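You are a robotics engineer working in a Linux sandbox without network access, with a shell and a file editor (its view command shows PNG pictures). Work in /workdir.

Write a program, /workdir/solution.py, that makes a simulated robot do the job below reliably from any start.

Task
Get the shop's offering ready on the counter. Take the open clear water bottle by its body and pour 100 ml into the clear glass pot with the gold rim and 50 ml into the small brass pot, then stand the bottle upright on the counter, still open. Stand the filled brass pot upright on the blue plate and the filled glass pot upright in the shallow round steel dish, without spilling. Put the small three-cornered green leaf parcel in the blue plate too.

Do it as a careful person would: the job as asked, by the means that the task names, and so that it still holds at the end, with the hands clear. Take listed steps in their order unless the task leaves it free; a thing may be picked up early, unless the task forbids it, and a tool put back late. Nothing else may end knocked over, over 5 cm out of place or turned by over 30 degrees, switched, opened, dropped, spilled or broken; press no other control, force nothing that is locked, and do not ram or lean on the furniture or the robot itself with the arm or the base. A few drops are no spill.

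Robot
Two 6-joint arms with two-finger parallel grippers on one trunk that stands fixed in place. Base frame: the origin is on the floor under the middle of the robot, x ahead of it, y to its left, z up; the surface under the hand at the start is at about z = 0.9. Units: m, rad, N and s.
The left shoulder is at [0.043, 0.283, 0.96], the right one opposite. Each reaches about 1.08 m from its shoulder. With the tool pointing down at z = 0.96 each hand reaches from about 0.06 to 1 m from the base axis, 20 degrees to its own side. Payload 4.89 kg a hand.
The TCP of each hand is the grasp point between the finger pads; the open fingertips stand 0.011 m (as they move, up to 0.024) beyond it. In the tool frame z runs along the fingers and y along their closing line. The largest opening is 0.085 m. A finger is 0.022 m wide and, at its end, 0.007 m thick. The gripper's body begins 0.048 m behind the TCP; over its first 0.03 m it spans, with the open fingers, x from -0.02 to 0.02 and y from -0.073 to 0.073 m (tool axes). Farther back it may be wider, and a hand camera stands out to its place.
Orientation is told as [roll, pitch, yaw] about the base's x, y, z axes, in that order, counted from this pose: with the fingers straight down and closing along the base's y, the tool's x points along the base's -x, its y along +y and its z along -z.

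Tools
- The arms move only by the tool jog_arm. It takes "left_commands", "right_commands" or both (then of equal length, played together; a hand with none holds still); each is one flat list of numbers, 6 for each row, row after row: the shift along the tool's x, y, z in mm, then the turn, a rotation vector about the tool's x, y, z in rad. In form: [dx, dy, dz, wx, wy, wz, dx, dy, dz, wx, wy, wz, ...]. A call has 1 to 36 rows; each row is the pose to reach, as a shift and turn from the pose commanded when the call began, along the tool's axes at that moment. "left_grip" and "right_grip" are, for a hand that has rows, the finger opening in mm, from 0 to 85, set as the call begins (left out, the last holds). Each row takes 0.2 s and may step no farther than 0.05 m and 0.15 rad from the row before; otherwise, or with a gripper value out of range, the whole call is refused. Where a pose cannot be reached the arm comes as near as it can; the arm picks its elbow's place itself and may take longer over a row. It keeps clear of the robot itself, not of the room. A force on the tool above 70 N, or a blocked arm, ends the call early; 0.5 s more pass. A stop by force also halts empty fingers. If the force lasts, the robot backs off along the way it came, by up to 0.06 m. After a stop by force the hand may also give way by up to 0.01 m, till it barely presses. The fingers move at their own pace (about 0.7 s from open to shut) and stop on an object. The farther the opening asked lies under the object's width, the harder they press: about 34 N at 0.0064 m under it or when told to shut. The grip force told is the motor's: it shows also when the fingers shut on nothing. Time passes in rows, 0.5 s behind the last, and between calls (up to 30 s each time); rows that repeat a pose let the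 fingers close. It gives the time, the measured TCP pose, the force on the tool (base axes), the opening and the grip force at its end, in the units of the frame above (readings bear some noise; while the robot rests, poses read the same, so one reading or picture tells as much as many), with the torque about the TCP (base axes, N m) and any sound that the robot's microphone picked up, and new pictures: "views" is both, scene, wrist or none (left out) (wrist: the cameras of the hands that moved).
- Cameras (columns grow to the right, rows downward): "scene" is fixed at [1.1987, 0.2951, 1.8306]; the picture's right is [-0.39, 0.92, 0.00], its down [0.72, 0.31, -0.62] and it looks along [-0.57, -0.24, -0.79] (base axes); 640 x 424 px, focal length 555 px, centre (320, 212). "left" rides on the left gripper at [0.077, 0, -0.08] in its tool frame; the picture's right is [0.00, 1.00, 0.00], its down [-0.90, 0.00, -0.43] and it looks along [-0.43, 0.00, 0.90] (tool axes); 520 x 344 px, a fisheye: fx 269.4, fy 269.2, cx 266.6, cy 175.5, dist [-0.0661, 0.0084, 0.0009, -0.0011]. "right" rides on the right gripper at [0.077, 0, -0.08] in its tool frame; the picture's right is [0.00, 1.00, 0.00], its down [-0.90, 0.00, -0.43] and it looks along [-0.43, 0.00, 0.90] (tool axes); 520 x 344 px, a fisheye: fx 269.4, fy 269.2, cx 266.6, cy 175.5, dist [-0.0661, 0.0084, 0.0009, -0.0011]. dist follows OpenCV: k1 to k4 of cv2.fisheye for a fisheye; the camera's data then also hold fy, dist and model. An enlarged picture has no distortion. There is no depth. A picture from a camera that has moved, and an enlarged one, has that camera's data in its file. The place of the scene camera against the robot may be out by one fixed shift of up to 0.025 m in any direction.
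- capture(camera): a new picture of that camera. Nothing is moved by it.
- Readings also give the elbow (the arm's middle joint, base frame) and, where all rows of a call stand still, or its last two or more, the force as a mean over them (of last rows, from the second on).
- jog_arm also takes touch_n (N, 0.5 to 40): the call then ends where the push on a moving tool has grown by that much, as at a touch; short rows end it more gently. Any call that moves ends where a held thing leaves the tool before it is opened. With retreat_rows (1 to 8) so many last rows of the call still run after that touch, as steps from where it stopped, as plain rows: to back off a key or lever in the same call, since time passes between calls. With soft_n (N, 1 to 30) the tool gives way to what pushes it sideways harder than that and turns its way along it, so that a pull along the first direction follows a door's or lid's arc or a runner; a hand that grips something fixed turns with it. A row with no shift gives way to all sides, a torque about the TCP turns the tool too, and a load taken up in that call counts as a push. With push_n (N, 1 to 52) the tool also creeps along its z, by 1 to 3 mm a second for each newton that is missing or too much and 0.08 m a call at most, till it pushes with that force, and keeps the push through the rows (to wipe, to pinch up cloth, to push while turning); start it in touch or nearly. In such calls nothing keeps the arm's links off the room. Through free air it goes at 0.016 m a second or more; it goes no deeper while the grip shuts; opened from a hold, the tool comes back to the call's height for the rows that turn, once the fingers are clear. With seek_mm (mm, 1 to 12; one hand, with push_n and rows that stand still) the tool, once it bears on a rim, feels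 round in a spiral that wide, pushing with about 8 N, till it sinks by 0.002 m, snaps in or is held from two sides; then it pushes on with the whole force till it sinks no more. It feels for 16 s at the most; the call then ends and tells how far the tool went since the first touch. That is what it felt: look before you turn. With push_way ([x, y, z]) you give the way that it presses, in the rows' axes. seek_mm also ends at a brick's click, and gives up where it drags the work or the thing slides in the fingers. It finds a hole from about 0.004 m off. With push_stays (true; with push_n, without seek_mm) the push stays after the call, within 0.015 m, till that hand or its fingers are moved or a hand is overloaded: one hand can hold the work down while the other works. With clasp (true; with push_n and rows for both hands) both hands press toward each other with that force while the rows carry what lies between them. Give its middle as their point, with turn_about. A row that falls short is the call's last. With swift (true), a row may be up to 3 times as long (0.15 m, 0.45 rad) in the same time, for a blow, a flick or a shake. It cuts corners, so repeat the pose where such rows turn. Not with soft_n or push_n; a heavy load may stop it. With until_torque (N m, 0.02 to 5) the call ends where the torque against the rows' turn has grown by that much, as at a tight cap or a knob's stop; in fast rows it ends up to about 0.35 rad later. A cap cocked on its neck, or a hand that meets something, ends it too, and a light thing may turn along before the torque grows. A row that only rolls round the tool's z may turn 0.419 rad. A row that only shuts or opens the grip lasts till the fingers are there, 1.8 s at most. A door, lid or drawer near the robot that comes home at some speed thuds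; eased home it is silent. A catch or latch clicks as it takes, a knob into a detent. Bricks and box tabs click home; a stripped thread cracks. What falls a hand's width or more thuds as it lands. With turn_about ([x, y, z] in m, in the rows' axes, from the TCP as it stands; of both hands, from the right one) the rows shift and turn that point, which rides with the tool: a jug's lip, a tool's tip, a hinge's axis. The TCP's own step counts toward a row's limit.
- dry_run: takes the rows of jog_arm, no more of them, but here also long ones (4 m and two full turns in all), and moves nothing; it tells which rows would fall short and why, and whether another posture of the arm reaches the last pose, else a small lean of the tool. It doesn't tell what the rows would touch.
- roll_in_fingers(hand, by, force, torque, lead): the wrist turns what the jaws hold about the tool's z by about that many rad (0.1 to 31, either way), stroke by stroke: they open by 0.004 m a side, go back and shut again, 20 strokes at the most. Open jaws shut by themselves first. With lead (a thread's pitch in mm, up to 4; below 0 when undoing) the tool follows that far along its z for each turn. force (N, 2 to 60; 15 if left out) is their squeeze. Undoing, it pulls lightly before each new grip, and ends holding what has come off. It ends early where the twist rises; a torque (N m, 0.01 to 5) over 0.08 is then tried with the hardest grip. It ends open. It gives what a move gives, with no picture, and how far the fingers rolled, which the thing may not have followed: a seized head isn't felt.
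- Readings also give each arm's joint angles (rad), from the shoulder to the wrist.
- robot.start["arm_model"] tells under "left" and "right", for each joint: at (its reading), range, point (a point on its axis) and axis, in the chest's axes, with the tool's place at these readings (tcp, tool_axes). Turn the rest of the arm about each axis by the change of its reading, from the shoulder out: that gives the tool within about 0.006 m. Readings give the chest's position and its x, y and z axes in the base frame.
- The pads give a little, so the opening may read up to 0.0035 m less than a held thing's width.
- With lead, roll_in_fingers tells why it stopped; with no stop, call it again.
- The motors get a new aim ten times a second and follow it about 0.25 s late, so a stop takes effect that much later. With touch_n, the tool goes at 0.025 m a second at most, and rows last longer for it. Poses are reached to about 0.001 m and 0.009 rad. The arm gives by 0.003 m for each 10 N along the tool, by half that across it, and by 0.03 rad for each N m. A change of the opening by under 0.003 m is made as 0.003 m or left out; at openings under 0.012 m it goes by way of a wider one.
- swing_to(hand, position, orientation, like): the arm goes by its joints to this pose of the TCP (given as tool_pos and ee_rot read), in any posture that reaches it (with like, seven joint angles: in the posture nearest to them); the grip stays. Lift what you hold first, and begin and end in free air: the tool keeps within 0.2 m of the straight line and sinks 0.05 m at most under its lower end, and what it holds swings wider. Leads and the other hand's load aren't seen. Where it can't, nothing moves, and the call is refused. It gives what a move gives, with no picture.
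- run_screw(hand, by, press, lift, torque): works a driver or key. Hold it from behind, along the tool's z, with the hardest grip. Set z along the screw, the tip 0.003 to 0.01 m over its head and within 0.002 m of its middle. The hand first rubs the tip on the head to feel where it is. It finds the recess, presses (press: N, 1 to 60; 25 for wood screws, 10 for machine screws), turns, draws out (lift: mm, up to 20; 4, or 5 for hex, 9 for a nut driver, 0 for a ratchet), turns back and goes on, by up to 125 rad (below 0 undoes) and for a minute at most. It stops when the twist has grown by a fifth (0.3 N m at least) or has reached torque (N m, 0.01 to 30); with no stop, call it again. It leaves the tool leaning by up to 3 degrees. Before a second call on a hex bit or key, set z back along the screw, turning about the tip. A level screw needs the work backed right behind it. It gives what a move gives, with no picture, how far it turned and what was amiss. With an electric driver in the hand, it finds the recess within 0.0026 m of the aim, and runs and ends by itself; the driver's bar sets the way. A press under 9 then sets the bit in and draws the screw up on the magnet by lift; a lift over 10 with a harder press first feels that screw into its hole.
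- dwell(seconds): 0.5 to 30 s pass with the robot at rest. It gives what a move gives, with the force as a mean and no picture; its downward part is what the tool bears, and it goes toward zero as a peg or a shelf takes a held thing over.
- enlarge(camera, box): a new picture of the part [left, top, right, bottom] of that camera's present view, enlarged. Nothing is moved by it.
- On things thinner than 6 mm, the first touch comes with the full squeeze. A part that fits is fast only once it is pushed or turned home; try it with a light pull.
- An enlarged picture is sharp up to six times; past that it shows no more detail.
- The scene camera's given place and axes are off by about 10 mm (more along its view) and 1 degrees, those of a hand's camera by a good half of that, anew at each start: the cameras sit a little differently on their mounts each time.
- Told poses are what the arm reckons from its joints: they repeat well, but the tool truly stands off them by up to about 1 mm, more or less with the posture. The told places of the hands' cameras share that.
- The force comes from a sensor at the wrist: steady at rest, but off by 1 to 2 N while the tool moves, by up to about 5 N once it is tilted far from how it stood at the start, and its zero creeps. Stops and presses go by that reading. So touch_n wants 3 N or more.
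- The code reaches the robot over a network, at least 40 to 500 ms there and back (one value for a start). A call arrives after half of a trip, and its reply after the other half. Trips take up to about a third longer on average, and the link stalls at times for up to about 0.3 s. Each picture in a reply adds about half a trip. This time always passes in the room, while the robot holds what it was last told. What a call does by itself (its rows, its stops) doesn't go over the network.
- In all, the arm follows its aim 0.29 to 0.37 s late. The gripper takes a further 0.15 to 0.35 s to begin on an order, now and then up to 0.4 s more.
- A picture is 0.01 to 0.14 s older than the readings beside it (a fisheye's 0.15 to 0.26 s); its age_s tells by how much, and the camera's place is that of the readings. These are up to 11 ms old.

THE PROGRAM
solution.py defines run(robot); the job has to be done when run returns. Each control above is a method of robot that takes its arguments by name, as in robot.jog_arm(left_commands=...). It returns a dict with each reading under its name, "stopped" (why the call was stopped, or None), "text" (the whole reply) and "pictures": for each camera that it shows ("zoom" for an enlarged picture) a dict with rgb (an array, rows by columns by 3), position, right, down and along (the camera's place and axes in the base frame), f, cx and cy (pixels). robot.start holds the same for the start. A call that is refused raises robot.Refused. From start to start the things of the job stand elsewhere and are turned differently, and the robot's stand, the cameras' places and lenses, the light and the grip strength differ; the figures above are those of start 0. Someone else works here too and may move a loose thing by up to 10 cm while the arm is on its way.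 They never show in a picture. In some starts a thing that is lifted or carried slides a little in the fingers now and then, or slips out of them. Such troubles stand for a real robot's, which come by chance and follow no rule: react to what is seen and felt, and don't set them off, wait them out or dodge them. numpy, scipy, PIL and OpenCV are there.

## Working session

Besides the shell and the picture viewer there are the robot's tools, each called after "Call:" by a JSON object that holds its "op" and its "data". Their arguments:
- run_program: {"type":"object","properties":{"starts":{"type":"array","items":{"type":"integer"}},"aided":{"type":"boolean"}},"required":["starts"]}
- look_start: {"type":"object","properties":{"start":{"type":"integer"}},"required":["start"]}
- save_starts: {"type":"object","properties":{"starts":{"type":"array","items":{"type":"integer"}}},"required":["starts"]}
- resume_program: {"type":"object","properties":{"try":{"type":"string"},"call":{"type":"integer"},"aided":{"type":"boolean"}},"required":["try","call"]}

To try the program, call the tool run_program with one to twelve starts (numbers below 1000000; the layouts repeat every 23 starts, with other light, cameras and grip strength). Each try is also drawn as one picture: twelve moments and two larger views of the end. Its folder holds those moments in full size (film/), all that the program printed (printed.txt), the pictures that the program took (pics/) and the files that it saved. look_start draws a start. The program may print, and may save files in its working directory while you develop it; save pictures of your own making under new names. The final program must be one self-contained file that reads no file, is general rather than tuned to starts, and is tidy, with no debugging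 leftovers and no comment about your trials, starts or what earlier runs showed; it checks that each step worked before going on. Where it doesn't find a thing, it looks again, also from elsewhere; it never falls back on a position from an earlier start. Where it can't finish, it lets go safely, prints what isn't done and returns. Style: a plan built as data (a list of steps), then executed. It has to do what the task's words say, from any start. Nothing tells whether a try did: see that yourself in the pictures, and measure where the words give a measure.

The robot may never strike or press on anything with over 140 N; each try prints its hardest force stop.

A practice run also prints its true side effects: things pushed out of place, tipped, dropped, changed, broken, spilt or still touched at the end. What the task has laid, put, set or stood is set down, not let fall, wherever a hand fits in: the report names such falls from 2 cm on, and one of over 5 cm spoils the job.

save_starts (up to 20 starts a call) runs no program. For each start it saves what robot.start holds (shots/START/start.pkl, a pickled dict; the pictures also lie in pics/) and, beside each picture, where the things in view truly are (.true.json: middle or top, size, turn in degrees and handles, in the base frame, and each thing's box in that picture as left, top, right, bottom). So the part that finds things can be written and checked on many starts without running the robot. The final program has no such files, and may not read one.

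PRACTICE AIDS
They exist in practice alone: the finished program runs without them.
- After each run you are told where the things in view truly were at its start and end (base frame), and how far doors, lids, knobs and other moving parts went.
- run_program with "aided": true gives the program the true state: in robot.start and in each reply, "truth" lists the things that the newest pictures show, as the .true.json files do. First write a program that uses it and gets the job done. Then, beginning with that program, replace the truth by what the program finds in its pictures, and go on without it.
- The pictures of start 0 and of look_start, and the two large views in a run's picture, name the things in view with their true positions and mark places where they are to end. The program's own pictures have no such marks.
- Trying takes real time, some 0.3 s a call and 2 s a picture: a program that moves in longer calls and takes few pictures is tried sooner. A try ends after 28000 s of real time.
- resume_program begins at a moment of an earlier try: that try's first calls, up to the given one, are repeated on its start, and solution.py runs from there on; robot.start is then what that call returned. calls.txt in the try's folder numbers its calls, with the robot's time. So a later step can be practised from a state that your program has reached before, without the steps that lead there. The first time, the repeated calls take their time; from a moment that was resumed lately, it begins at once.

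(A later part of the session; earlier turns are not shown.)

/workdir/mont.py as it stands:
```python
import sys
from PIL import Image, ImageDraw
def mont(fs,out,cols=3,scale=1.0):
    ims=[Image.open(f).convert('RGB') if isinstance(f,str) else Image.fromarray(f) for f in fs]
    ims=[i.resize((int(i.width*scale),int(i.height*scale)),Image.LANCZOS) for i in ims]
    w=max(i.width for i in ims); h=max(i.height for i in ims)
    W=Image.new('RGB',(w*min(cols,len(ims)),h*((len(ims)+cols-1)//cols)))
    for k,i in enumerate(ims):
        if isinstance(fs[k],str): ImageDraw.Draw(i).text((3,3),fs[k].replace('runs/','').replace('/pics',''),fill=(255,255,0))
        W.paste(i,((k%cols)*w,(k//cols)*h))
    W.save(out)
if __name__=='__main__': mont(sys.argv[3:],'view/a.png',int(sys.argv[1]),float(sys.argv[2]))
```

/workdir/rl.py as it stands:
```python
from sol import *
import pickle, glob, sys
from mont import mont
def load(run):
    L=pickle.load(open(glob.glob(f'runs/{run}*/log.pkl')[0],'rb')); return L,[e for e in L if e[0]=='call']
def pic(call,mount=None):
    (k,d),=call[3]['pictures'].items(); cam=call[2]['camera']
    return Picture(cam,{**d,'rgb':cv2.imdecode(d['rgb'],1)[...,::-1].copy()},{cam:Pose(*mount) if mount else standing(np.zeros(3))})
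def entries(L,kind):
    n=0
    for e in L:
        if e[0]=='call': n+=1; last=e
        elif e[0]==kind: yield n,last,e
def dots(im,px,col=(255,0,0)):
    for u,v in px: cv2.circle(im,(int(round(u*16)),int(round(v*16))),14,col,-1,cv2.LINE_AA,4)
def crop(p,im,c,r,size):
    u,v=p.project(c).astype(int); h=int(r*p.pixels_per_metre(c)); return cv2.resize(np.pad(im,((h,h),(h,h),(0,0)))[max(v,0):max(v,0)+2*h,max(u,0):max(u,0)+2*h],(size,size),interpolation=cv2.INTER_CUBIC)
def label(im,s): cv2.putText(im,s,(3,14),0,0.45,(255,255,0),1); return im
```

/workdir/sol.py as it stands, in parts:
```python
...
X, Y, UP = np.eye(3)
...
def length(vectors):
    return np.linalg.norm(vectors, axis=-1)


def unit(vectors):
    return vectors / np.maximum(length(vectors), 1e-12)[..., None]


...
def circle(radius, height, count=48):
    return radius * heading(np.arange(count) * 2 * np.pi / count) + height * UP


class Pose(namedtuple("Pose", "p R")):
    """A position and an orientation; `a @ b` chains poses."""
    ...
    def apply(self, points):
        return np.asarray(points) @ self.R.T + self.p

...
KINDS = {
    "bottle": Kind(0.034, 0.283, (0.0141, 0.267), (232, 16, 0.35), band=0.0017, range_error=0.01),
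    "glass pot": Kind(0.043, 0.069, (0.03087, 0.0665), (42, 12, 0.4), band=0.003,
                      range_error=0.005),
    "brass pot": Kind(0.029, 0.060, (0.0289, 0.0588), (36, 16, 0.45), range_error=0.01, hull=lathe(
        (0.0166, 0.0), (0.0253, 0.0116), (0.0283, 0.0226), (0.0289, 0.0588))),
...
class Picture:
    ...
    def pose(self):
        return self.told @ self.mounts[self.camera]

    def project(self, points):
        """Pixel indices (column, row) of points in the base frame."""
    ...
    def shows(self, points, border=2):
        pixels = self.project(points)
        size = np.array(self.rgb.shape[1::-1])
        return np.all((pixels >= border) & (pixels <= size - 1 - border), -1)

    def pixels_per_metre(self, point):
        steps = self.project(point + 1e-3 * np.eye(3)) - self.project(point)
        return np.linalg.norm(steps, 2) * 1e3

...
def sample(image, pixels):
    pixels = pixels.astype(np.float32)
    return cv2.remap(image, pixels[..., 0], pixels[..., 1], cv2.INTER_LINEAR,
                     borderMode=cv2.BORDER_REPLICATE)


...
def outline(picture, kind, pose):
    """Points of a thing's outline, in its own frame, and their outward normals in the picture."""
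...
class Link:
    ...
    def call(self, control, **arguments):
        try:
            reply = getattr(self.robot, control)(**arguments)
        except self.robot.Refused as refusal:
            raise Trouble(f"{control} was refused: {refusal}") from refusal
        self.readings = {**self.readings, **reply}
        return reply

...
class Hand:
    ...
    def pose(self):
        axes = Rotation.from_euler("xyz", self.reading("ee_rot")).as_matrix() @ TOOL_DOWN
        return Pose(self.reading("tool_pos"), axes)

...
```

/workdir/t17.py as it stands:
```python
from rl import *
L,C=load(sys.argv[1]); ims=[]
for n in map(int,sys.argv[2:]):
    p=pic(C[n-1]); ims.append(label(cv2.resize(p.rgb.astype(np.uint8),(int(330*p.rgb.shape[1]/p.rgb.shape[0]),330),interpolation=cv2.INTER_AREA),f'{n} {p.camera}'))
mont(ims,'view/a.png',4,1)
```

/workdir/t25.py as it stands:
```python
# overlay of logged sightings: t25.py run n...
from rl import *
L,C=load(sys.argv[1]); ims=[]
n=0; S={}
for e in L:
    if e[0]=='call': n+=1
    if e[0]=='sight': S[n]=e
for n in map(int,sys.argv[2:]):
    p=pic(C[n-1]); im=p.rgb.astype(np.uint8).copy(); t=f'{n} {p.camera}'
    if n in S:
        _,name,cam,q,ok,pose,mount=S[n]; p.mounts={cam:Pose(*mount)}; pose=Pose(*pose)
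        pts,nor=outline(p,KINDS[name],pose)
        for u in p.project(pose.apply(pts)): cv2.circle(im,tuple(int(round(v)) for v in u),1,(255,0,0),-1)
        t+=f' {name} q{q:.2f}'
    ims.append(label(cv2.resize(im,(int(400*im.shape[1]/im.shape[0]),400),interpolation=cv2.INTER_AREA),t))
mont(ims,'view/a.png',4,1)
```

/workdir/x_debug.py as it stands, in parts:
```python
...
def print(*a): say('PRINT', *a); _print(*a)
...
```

```bash
cd /workdir && cat src/e_water.py
```

```text
# ---------------------------------------------------------------------------------------------
# Water
# ---------------------------------------------------------------------------------------------

MOUTH_Z = KINDS["bottle"].height
SLICES = np.arange(0.0025, MOUTH_Z, 0.001)
BORE = np.interp(SLICES, [0.0, 0.2, 0.215, 0.262], [0.032, 0.032, 0.029, 0.0118])
LIP = np.array([0.0128, 0.0, MOUTH_Z])
SILL = 0.0011                           # water begins to run when it stands so far above the lip
WEIR_HEAD, WEIR_FLOW = 0.005, 11.7      # ml/s at this head; the flow goes with the head's square
FLOW_LAG = 0.72                         # seconds from a row to the change of the stream
ML_WEIGHT = 0.00981
WEIGH_ERROR, LEVEL_ERROR = 1.2, 2.0     # ml
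LEAST_EXCESS, CALM_EXCESS = 24.0, 72.0  # ml above the sill, for a thin and for a full stream
BLIND_SECONDS = 3.5                     # from a tilt to the earliest stop that rests on weighing
FORESIGHT = 5.0                         # seconds for which a pour is reckoned ahead
LEAST_TURN = 0.007                      # rad; the joints do not follow less
BACK_STEP = 0.11                        # rad in a row, when the bottle is taken back


def upright_volume(level):
    """Millilitres in the upright bottle at a water level."""
    return float(np.interp(level, SLICES + 0.0005, np.cumsum(np.pi * BORE ** 2) * 1e3))


def tilted_volume(tilt, head):
    """Millilitres in the tilted bottle when the water stands `head` above the sill."""
    tilt = np.asarray(tilt)[..., None]
    shore = BORE[-1] + ((SLICES - MOUTH_Z) * np.cos(tilt) - SILL - head) / np.sin(tilt)
    shore = np.clip(shore / BORE, -1, 1)
    return 1e3 * np.sum(BORE ** 2 * (np.arccos(shore) - shore * np.sqrt(1 - shore ** 2)), -1)


def brim_tilt(volume):
    """The tilt at which the water begins to run."""
    return brentq(lambda tilt: tilted_volume(tilt, 0.0) - volume, 0.5, 2.2)


def water_level(picture, bottle):
    """Height of the water above the bottle's foot, and the share of its shoreline that was seen."""
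    smooth = cv2.GaussianBlur(picture.rgb, (0, 0), 1.0)
    slopes = [cv2.Sobel(smooth, -1, dx, 1 - dx) / 8 for dx in (1, 0)]
    levels = np.arange(0.04, 0.225, 0.0002)
    shores = (np.interp(levels, SLICES, BORE)[:, None, None] * circle(1, 0, 72)
              + bottle.apply(levels[:, None, None] * UP))
    aside = unit(np.cross(UP, bottle.p - picture.pose.p))
    scores = []
    for shift in np.arange(-7, 8) * 0.0005:
        points = shores + shift * aside
        pixels = picture.project(points)
        along = unit(np.roll(pixels, -1, 1) - np.roll(pixels, 1, 1))[..., None]
        right, down = (sample(slope, pixels) for slope in slopes)
        across = length(right * along[:, :, 1] - down * along[:, :, 0])
        beside = length(right * along[:, :, 0] + down * along[:, :, 1])
        plain = across ** 2 / (across ** 2 + 9 * beside ** 2 + 1.5 ** 2)
        scores.append(np.mean(plain * picture.shows(points), 1))
    scores = gaussian_filter1d(np.max(scores, 0), 1.0)
    return levels[scores.argmax()], scores.max()


class Meter:
    """Follows a pour with a cloud of guesses, which are sifted by the bottle's weight and level.

    The force sensor's zero creeps, and jumps whenever the arm moves, so only readings at one tilt
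    can be compared; what runs out in between follows from the flow law.
    """

    def __init__(self, volume, count=4000):
        self.random = np.random.default_rng(1)
        self.tilt, self.time = 0.0, 0.0
        self.volume = volume + 9.0 * self.random.standard_t(4, count)
        self.rate = WEIR_FLOW * (1 + 0.12 * self.random.standard_normal(count))
        self.poured = np.zeros(count)
        self.zero, self.weighed = None, None

    def noise(self, size):
        return size * self.random.standard_normal(len(self.poured))

    def sift(self, misses):
        """Keep the guesses by how well they explain a reading; misses are in standard errors."""
        weights = (1 + misses ** 2 / 6) ** -3.5
        kept = self.random.choice(len(weights), len(weights), p=weights / weights.sum())
        self.volume, self.rate, self.poured = self.volume[kept], self.rate[kept], self.poured[kept]
        return kept

    def begin(self, time, tilt):
        """The bottle has come to a tilt at which nothing runs yet."""
        self.time, self.tilt, self.zero = time, tilt, None
        self.volume = self.volume + self.noise(3.0)

    def wait(self, time, tilt):
        """Let the water run until `time`, while the bottle turns evenly to `tilt`."""
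        count = max(1, int(np.ceil((time - self.time) / 0.05)))
        step = max(time - self.time, 0.0) / count
        tilts = self.tilt + (tilt - self.tilt) * (np.arange(count) + 0.5) / count
        for brim, full in zip(tilted_volume(tilts, 0.0), tilted_volume(tilts, WEIR_HEAD)):
            out = step * self.rate * np.clip((self.volume - brim) / (full - brim), 0, 3) ** 2
            self.volume, self.poured = self.volume - out, self.poured + out
        self.tilt, self.time = tilt, max(time, self.time)

    def turn(self, start, tilt):
        """The bottle is turned in two rows that begin at `start`."""
        self.wait(start + FLOW_LAG, self.tilt)
        self.wait(self.time + 2 * ROW_SECONDS, tilt)
        self.zero = None

    def stop(self, start):
        """The bottle is taken back in rows that begin at `start`."""
        self.wait(start + FLOW_LAG, self.tilt)
        self.wait(self.time + ROW_SECONDS, self.tilt - BACK_STEP)

    def weigh(self, time, tilt, force):
        self.wait(time, tilt)
        reading = force / ML_WEIGHT
        if self.zero is None:
            self.zero = reading - self.poured + self.noise(WEIGH_ERROR)
        else:
            zero = self.zero + self.noise(1.1 * np.sqrt(time - self.weighed))
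            self.zero = zero[self.sift((reading - zero - self.poured) / WEIGH_ERROR)]
        slid = self.random.random(len(self.poured)) < 0.02
        self.volume = self.volume + self.noise(np.where(slid, 20.0, 0.7))
        self.weighed = time

    def gauge(self, poured):
        """Take in what the fall of the water level tells."""
        self.poured = self.poured + self.noise(1.0)
        self.sift((poured - self.poured) / LEVEL_ERROR)
        gap = poured - np.mean(self.poured)
        self.poured = self.poured + gap - np.clip(gap, -LEVEL_ERROR, LEVEL_ERROR)

    def forecast(self, start, seconds, tilt=None):
        """What some guesses end with if the bottle, first turned to `tilt`, is held so long."""
        future = copy(self)
        future.volume, future.rate, future.poured = (
            values[:300] for values in (self.volume, self.rate, self.poured))
        if tilt:
            future.turn(start, tilt)
        future.stop(start + seconds)
        return future.poured

    def next_tilt(self, start, wanted):
        """The greatest tilt that gives a calm stream and leaves time to weigh before stopping."""
        volume = np.mean(self.volume)
        low, high = (brim_tilt(volume - excess) for excess in (LEAST_EXCESS, CALM_EXCESS))
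        for tilt in np.arange(high, low, -0.002):
            if np.quantile(self.forecast(start, BLIND_SECONDS, tilt), 0.9) < wanted:
                return tilt
        return low

    def seconds_left(self, start, wanted):
        """For how long the bottle is yet to be held as it is. Too much cannot be taken back."""
        for seconds in np.arange(0.0, FORESIGHT, ROW_SECONDS):
            if np.quantile(self.forecast(start, seconds + ROW_SECONDS / 2), 0.9) > wanted + 2:
                return seconds
        return FORESIGHT
```

```bash
cd /workdir && grep "ring \|level\|VOLUME" runs/015_start1001/log.txt | grep -v "hold turn" | head -48 | cut -c1-100; python3 t17.py 015_start1001 86 88 89 91 92 109 111 113 114 2>&1 | tail -1
```

```text
  35.6   level right [0.1374 0.5788] 435.6 #54
  35.6   level left [0.1378 0.5814] 436.9 #55
  35.6   level scene [0.1362 0.6632] 431.7 #56
  35.6 VOLUME 435.55990869168545
  97.4   ring scene 0.46 [ 0.401  -0.1372  1.178 ] #86
  99.6   level right [0.1238 0.5841] 391.8 #88
  99.6   level scene [0.1282 0.4789] 406.0 #89
  99.6 VOLUME 396.10784131221374
 107.1   ring right 0.06 [ 0.4414 -0.2374  0.9936] #91
 107.1   ring scene 0.0 [ 0.5059 -0.2114  0.9997] #92
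 126.7   ring scene 0.54 [ 0.4295 -0.1152  1.1718] #109
 129.1   level right [0.13   0.5663] 411.8 #111
 129.1 VOLUME 411.7748322913196
 135.5   ring right 0.06 [ 0.4609 -0.2253  1.0033] #113
 135.5   ring scene 0.09 [ 0.4481 -0.2199  0.9988] #114
 153.2   ring scene 0.55 [ 0.4318 -0.1139  1.1704] #129
 155.5 VOLUME None
 161.2   ring right 0.5 [ 0.4792 -0.2134  1.0049] #132
 161.2   ring scene 0.4 [ 0.4782 -0.2178  1.0055] #133
 164.4   ring right 0.5 [ 0.4874 -0.2183  1.0065] #136
 164.4   ring scene 0.47 [ 0.4866 -0.2215  1.0072] #137
 203.5   ring scene 0.5 [ 0.4208 -0.1204  1.1793] #162
 206.0   level right [0.1162 0.5473] 367.4 #164
 206.0 VOLUME 367.38035818491187
 212.7   ring right 0.47 [ 0.4962 -0.2163  1.0019] #166
 212.7   ring scene 0.5 [ 0.4956 -0.22    1.0027] #167
 216.1   ring right 0.47 [ 0.4875 -0.2202  1.0017] #170
 216.1   ring scene 0.39 [ 0.4933 -0.2193  1.0045] #171
 232.2   ring scene 0.49 [ 0.4193 -0.1216  1.1786] #180
 234.6   level right [0.1142 0.4952] 360.9 #182
 234.6 VOLUME 360.94637643036
 241.4   ring right 0.48 [ 0.4943 -0.2154  1.    ] #184
 241.4   ring scene 0.49 [ 0.4942 -0.2198  1.0014] #185
 244.8   ring right 0.48 [ 0.4883 -0.2196  1.0011] #188
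 244.8   ring scene 0.41 [ 0.4929 -0.2194  1.0039] #189
 259.1   ring scene 0.52 [ 0.4212 -0.119   1.1803] #197
 261.4   level right [0.114  0.4931] 360.3 #199
 261.4 VOLUME 360.30297825490476
 268.2   ring right 0.48 [ 0.4936 -0.2163  1.0006] #201
 268.2   ring scene 0.48 [ 0.493  -0.2209  1.0016] #202
 271.6   ring right 0.48 [ 0.4872 -0.2201  1.0011] #205
 271.6   ring scene 0.4 [ 0.4871 -0.2231  1.0023] #206
 285.8   ring scene 0.52 [ 0.4233 -0.1181  1.1805] #214
 288.1   level right [0.1146 0.5183] 362.2 #216
 288.1 VOLUME 362.2331727812704
 301.0   ring scene 0.54 [ 0.4054 -0.1325  1.1886] #231
 303.3   level right [0.105  0.5811] 331.4 #233
 303.3 VOLUME 331.3500603594215
```

View /workdir/view/a.png

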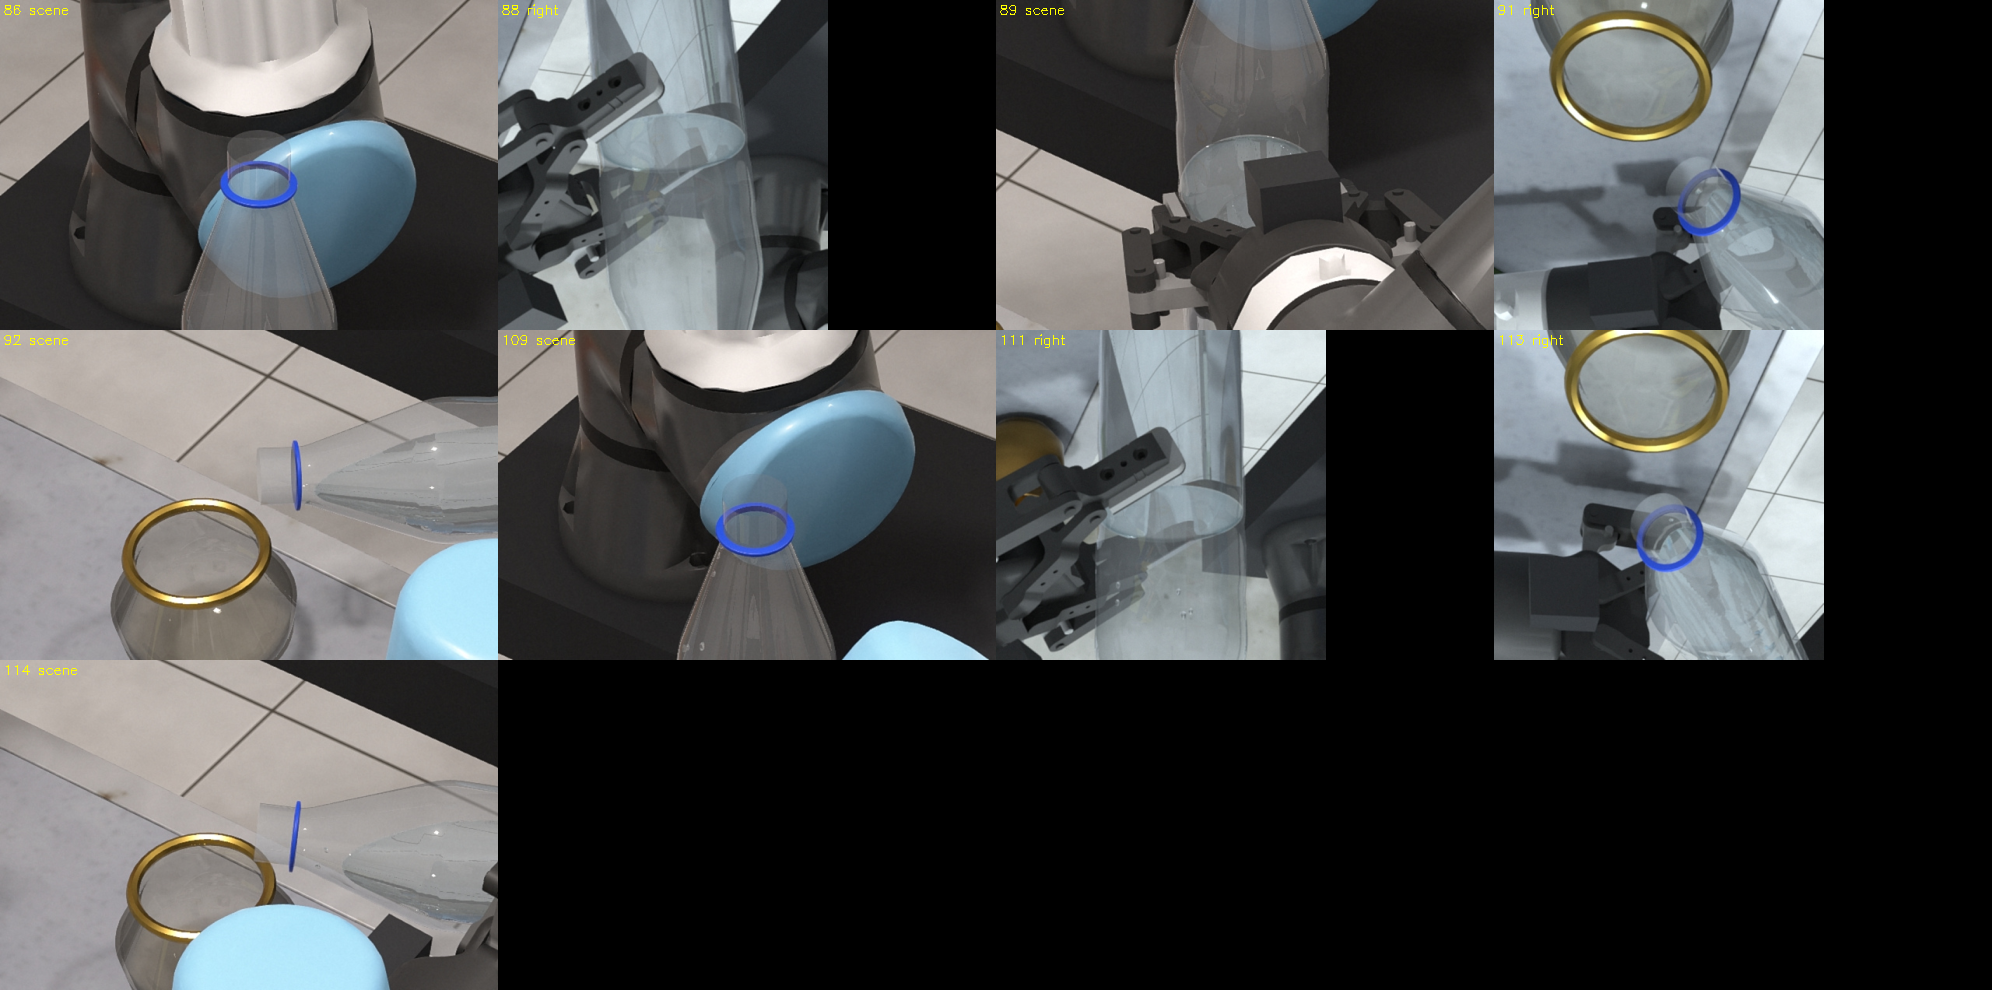

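```bash
cd /workdir && awk '$1>=150 && $1<=226' runs/015_start1001/log.txt | grep -v "see\|route" | cut -c1-110; ls runs/015_start1001 runs/015_start1001/film | head -30
```

```text
 150.5 STANCE left glass pot [300. -90.] 0.0
 153.2   ring scene 0.55 [ 0.4318 -0.1139  1.1704] #129
 153.2   hold turn -7.19 ring [-16.9   0.  -22.5] w 0.0631
 155.5 VOLUME None
 161.2   ring right 0.5 [ 0.4792 -0.2134  1.0049] #132
 161.2   ring scene 0.4 [ 0.4782 -0.2178  1.0055] #133
 161.2   hold turn -5.01 ring [-11.2   0.  -29.2] w 0.0631
 164.4   ring right 0.5 [ 0.4874 -0.2183  1.0065] #136
 164.4   ring scene 0.47 [ 0.4866 -0.2215  1.0072] #137
 164.4   hold turn -5.05 ring [-11.3   0.  -29.3] w 0.0631
 168.7   begin 81.84 poured 0.0
 170.0   weigh -4.07 81.84 poured 0.0+-0.0 excess -134+-14
 171.3   turn 86.96 poured 0.5+-0.3 excess 72+-14
 172.7   weigh -4.07 86.85 poured 8.4+-3.3 excess 60+-11
 174.1   weigh -3.97 86.85 poured 18.6+-3.6 excess 54+-6
 175.5   weigh -3.88 86.85 poured 28.3+-3.8 excess 49+-5
 176.8   turn 87.52 poured 36.5+-4.5 excess 70+-4
 178.2   weigh -3.79 87.52 poured 44.2+-5.0 excess 62+-5
 179.6   weigh -3.73 87.52 poured 51.8+-5.4 excess 52+-5
 181.1   weigh -3.67 87.52 poured 57.8+-5.7 excess 45+-5
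 182.5   turn 87.83 poured 64.6+-6.0 excess 52+-4
 183.8   weigh -3.89 87.83 poured 68.6+-6.2 excess 48+-5
 185.2   weigh -3.86 87.83 poured 73.4+-6.5 excess 42+-5
 186.6   weigh -3.84 87.83 poured 76.5+-6.6 excess 37+-5
 188.0   weigh -3.77 87.83 poured 80.5+-6.5 excess 35+-4
 189.4   weigh -3.75 87.83 poured 83.3+-6.6 excess 31+-4
 190.8   weigh -3.75 87.83 poured 85.4+-6.7 excess 29+-5
 192.2   weigh -3.71 87.83 poured 87.7+-6.5 excess 27+-4
 193.5   weigh -3.67 87.83 poured 90.0+-6.4 excess 26+-5
 196.8   DOSE poured 93.1+-6.7 excess -232+-4
 203.5   ring scene 0.5 [ 0.4208 -0.1204  1.1793] #162
 203.5   hold turn -1.49 ring [ -3.3   0.  -31.4] w 0.0631
 206.0   level right [0.1162 0.5473] 367.4 #164
 206.0 VOLUME 367.38035818491187
 212.7   ring right 0.47 [ 0.4962 -0.2163  1.0019] #166
 212.7   ring scene 0.5 [ 0.4956 -0.22    1.0027] #167
 212.7   hold turn -5.28 ring [-11.8   0.  -29.5] w 0.0631
 216.1   ring right 0.47 [ 0.4875 -0.2202  1.0017] #170
 216.1   ring scene 0.39 [ 0.4933 -0.2193  1.0045] #171
 216.1   hold turn -6.04 ring [-13.5   0.  -29.4] w 0.0631
 220.6   begin 83.63 poured 93.1
 221.9   weigh -2.65 83.63 poured 93.1+-6.7 excess -154+-6
 223.4   turn 88.16 poured 93.2+-6.7 excess 37+-6
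 225.3   DOSE poured 95.4+-6.8 excess -223+-5
runs/015_start1001:
calls.txt
film
film.png
log.pkl
log.txt
pics
printed.txt
solution.py

runs/015_start1001/film:
00_0s.png
01_20s.png
02_41s.png
03_82s.png
04_114s.png
05_143s.png
06_180s.png
07_225s.png
08_286s.png
09_400s.png
10_497s.png
11_604s.png
```

```bash
cd /workdir
cat > t26.py <<'EOF'
# collect all sightings with the run's last mounts -> sights.pkl
from rl import *
import os
out=[]
for d in sorted(glob.glob('runs/01[01345]_start*')):
    run=os.path.basename(d)
    if not os.path.exists(d+'/log.pkl'): continue
    L,C=load(run+'/'[:0]) if False else (pickle.load(open(d+'/log.pkl','rb')),None)
    last={}
    for e in L:
        if e[0]=='sight': last[e[2]]=e[6]
    truth=None
    n=0
    for e in L:
        if e[0]=='call':
            n+=1; call=e
        elif e[0]=='sight':
            t=call[3].get('truth')
            out.append(dict(run=run,n=n,call=call,name=e[1],cam=e[2],q=e[3],ok=e[4],pose=e[5],mount=e[6],final=last[e[2]],time=call[3].get('time')))
pickle.dump(out,open('sights.pkl','wb'))
from collections import Counter
print(Counter((s['name'],s['ok']) for s in out))
EOF
python3 t26.py
```

```text
Counter({('glass pot', True): 584, ('brass pot', True): 497, ('parcel', True): 357, ('plate', True): 320, ('bottle', True): 308, ('parcel', False): 302, ('dish', True): 279, ('cap', True): 219, ('plate', False): 141, ('dish', False): 110, ('brass pot', False): 21, ('bottle', False): 8, ('glass pot', False): 6})
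```

```bash
cd /workdir && cat > t27.py <<'EOF'
from rl import *
S=[s for s in pickle.load(open('sights.pkl','rb')) if s['name']=='dish' and s['ok']]
rng=np.random.default_rng(int(sys.argv[1])); ims=[]
for i in rng.choice(len(S),12,replace=False):
    s=S[i]; p=pic(s['call'],s['mount']); pose=Pose(*s['pose']); im=p.rgb.astype(np.uint8).copy()
    pts,_=outline(p,KINDS['dish'],pose); dots(im,p.project(pose.apply(pts))[::2])
    ims.append(label(crop(p,im,pose.apply(KINDS['dish'].middle),0.072,480),f"{s['run']} {s['n']} {s['cam']} q{s['q']:.2f}"))
mont(ims,'view/a.png',4,1)
print(np.percentile([s['q'] for s in S],[5,25,50,75,95]))
EOF
python3 t27.py 1
```

```text
[0.49833333 0.6        0.70833333 0.84166667 0.91666667]
```

View /workdir/view/a.png

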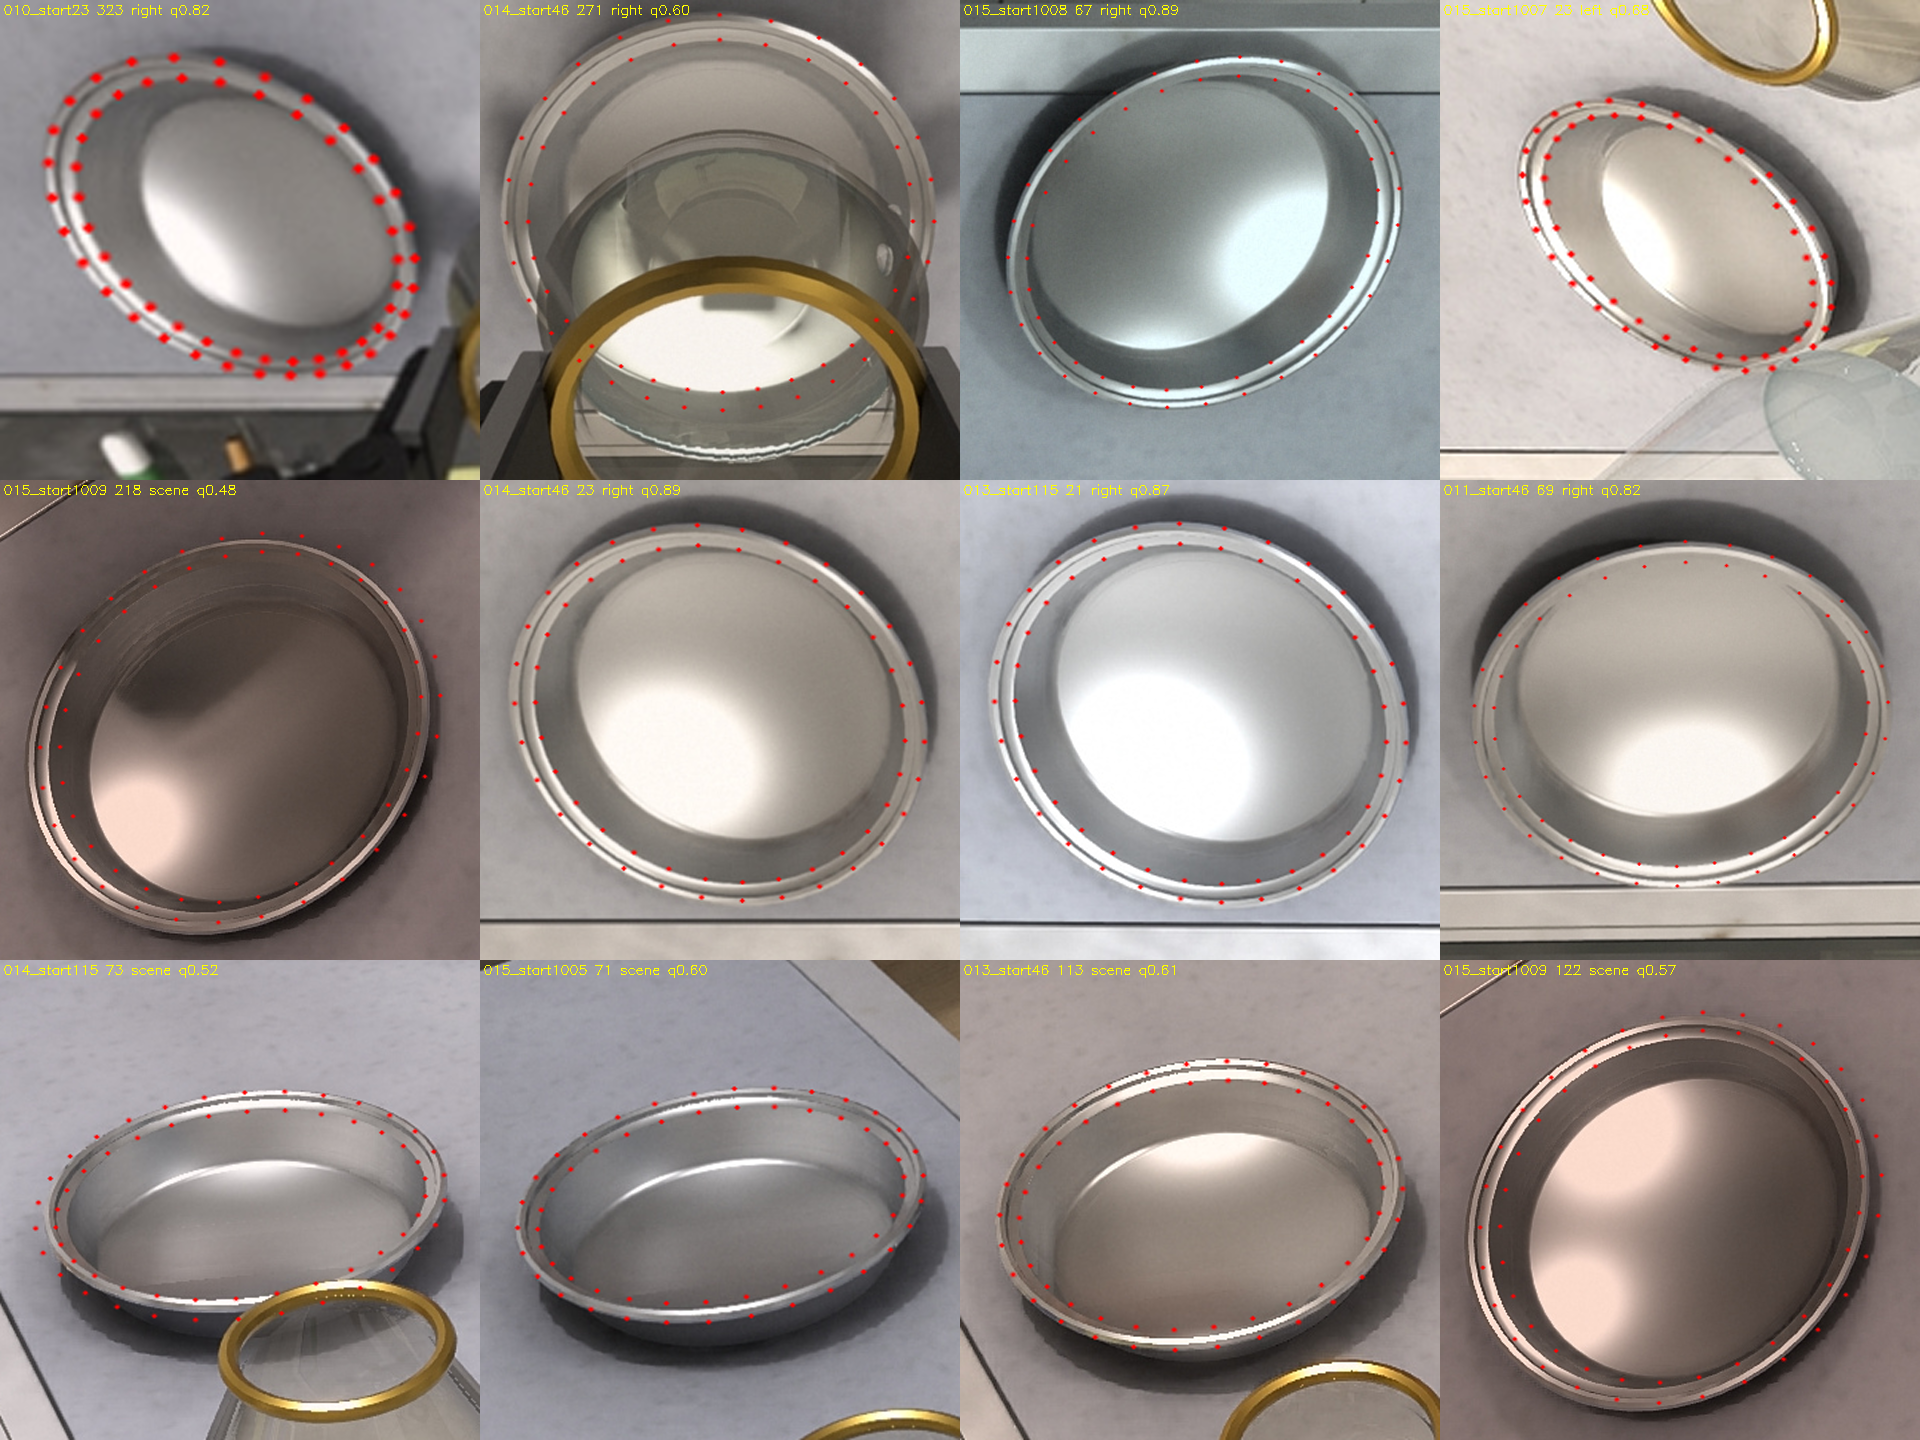

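```bash
cd /workdir && cat > t28.py <<'EOF'
from rl import *
S=[s for s in pickle.load(open('sights.pkl','rb')) if s['name']=='dish' and s['ok'] and s['call'][3].get('truth')]
def plainness(p,points,blur):
    smooth=cv2.GaussianBlur(p.rgb.mean(2),(0,0),blur); sl=[cv2.Sobel(smooth,-1,dx,1-dx)/8 for dx in (1,0)]
    px=p.project(points); al=unit(np.roll(px,-1,-2)-np.roll(px,1,-2)); r,d=(sample(x,px.reshape(-1,px.shape[-2],2)).reshape(px.shape[:-1]) for x in sl)
    ac=r*al[...,1]-d*al[...,0]; be=r*al[...,0]+d*al[...,1]
    return ac**2/(ac**2+9*be**2+3**2)*p.shows(points)
rs=np.arange(.042,.068,.00025); zs=np.arange(0,.028,.0005); acc=[]
for s in S:
    t=[t for t in s['call'][3]['truth'] if t['name']=='parts dish']
    if not t: continue
    p=pic(s['call'],s['final']); c=np.r_[t[0]['centre'][:2],.9]
    if p.pixels_per_metre(c)<2200: continue
    pts=c+rs[None,:,None,None]*circle(1,0,72)+zs[:,None,None,None]*UP
    acc.append(plainness(p,pts,0.8).mean(-1))
print(len(acc), t)
m=np.mean(acc,0); im=cv2.applyColorMap((255*(m-m.min())/np.ptp(m)).astype(np.uint8)[::-1],cv2.COLORMAP_JET)
im=cv2.resize(im,None,fx=8,fy=16,interpolation=cv2.INTER_NEAREST); cv2.imwrite('view/a.png',im)
pk=(m==maximum_filter(m,5))
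for i,j in sorted(zip(*np.nonzero(pk)),key=lambda ij:-m[ij])[:8]: print(round(rs[j],5),round(zs[i],4),m[i,j].round(3))
EOF
python3 t28.py
```

```text
53 [{'name': 'parts dish', 'centre': [0.64, -0.316, 0.911], 'size': [0.124, 0.121, 0.023], 'yaw': 167.0, 'tilt': 0, 'foot_top_z': [0.9, 0.923]}]
0.06225 0.0195 0.671
0.06025 0.016 0.655
0.0585 0.023 0.521
0.05 0.0025 0.49
0.067 0.007 0.441
0.0665 0.0125 0.404
0.06225 0.0 0.275
0.045 0.023 0.089
```

View /workdir/view/a.png

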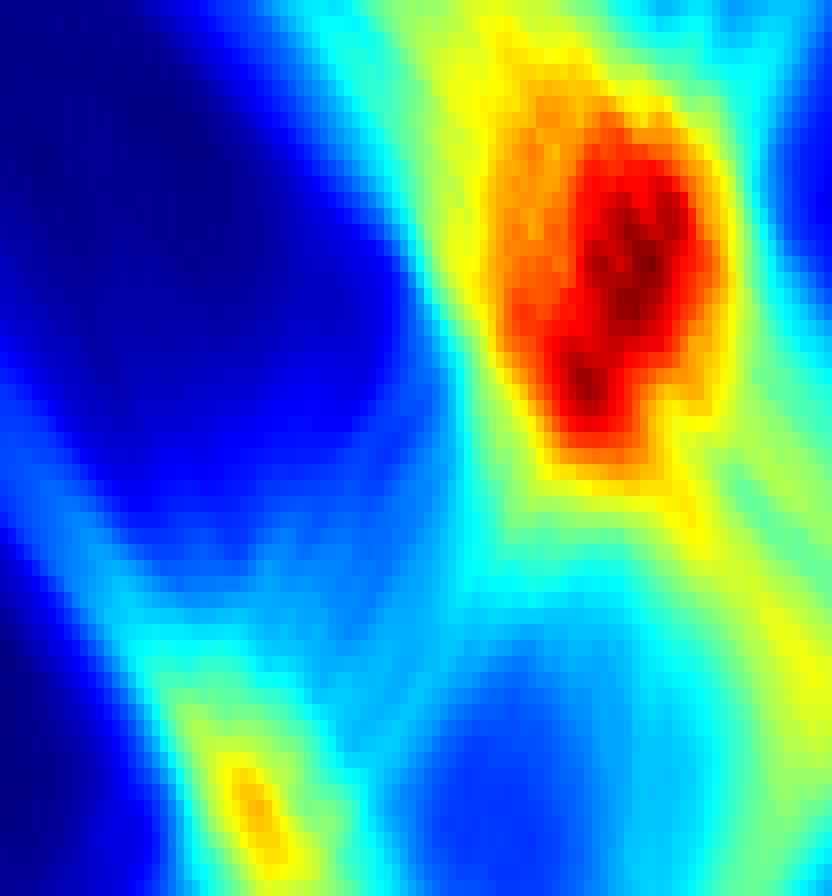

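```bash
cd /workdir && cat > t28.py <<'EOF'
from rl import *
S=[s for s in pickle.load(open('sights.pkl','rb')) if s['name']=='dish' and s['ok']]
def field(p,blur):
    smooth=cv2.GaussianBlur(p.rgb.mean(2),(0,0),blur); return [cv2.Sobel(smooth,-1,dx,1-dx)/8 for dx in (1,0)]
def plainness(p,sl,points):
    px=p.project(points); al=unit(np.roll(px,-1,-2)-np.roll(px,1,-2)); r,d=(sample(x,px.reshape(-1,px.shape[-2],2)).reshape(px.shape[:-1]) for x in sl)
    ac=r*al[...,1]-d*al[...,0]; be=r*al[...,0]+d*al[...,1]
    return ac**2/(ac**2+9*be**2+3**2)*p.shows(points)
rs=np.arange(.042,.068,.00025); zs=np.arange(0,.028,.0005)
V=[]
for s in S[::2]:
    p=pic(s['call'],s['final']); c=np.r_[Pose(*s['pose']).p[:2],.9]
    if p.pixels_per_metre(c)<2200 or s['q']<0.55: continue
    t=[t for t in s['call'][3].get('truth') or [] if t['name']=='parts dish']
    V.append([p,field(p,.8),c,np.r_[t[0]['centre'][:2],.9] if t else None])
model=[(.058,.0215),(.0605,.0215),(.0625,.0205),(.05,.0025)]
for it in range(3):
    acc=[]; err=[]
    for v in V:
        p,sl,c,t=v
        rings=np.array([circle(r,z,60) for r,z in model])
        for half,step in ((.008,.001),(.001,.00025)):
            st=np.arange(-half,half+1e-6,step); sh=np.array(list(product(st,st,[0.])))
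            sc=plainness(p,sl,c+sh[:,None,None]+rings).mean((1,2)); c=c+sh[sc.argmax()]
        v[2]=c
        if t is not None: err.append((c-t)[:2])
        acc.append(plainness(p,sl,c+rs[None,:,None,None]*circle(1,0,72)+zs[:,None,None,None]*UP).mean(-1))
    m=np.mean(acc,0); pk=(m==maximum_filter(m,5))
    P=[(round(rs[j],5),round(zs[i],4),float(m[i,j].round(3))) for i,j in sorted(zip(*np.nonzero(pk)),key=lambda ij:-m[ij])[:8]]
    print(len(V),np.array(P).tolist(),np.percentile(1e3*length(np.array(err)),[50,90,100]).round(1))
    def snap(r,z):
        w=(np.abs(rs-r)<.00076)[None]&(np.abs(zs-z)<.0011)[:,None]; i,j=np.unravel_index((m*w).argmax(),m.shape); return rs[j],zs[i]
    model=[snap(*x) for x in model]; print(np.round(model,5).tolist())
im=cv2.applyColorMap((255*(m-m.min())/np.ptp(m)).astype(np.uint8)[::-1],cv2.COLORMAP_JET)
im=cv2.resize(im,None,fx=6,fy=12,interpolation=cv2.INTER_NEAREST); cv2.imwrite('view/a.png',im)
EOF
python3 t28.py
```

```text
48 [[0.0625, 0.0205, 0.689], [0.062, 0.0185, 0.68], [0.0605, 0.0215, 0.66], [0.06075, 0.015, 0.603], [0.05825, 0.022, 0.579], [0.0575, 0.02, 0.555], [0.05, 0.0025, 0.528], [0.064, 0.011, 0.428]] [ 2.3  4.6 39.6]
[[0.05825, 0.022], [0.0605, 0.0215], [0.0625, 0.0205], [0.05, 0.0025]]
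48 [[0.0625, 0.0205, 0.727], [0.062, 0.0185, 0.724], [0.0605, 0.0215, 0.679], [0.05825, 0.022, 0.609], [0.06075, 0.0155, 0.608], [0.0575, 0.0195, 0.575], [0.05, 0.0025, 0.547], [0.0675, 0.0055, 0.436]] [ 2.3  3.5 39.9]
[[0.05825, 0.022], [0.0605, 0.0215], [0.0625, 0.0205], [0.05, 0.0025]]
48 [[0.0625, 0.0205, 0.733], [0.062, 0.0185, 0.725], [0.0605, 0.0215, 0.69], [0.05825, 0.022, 0.619], [0.06075, 0.0155, 0.601], [0.059, 0.0175, 0.584], [0.05775, 0.0195, 0.581], [0.05, 0.0025, 0.552]] [ 2.3  2.8 39.9]
[[0.05825, 0.022], [0.0605, 0.0215], [0.0625, 0.0205], [0.05, 0.0025]]
```

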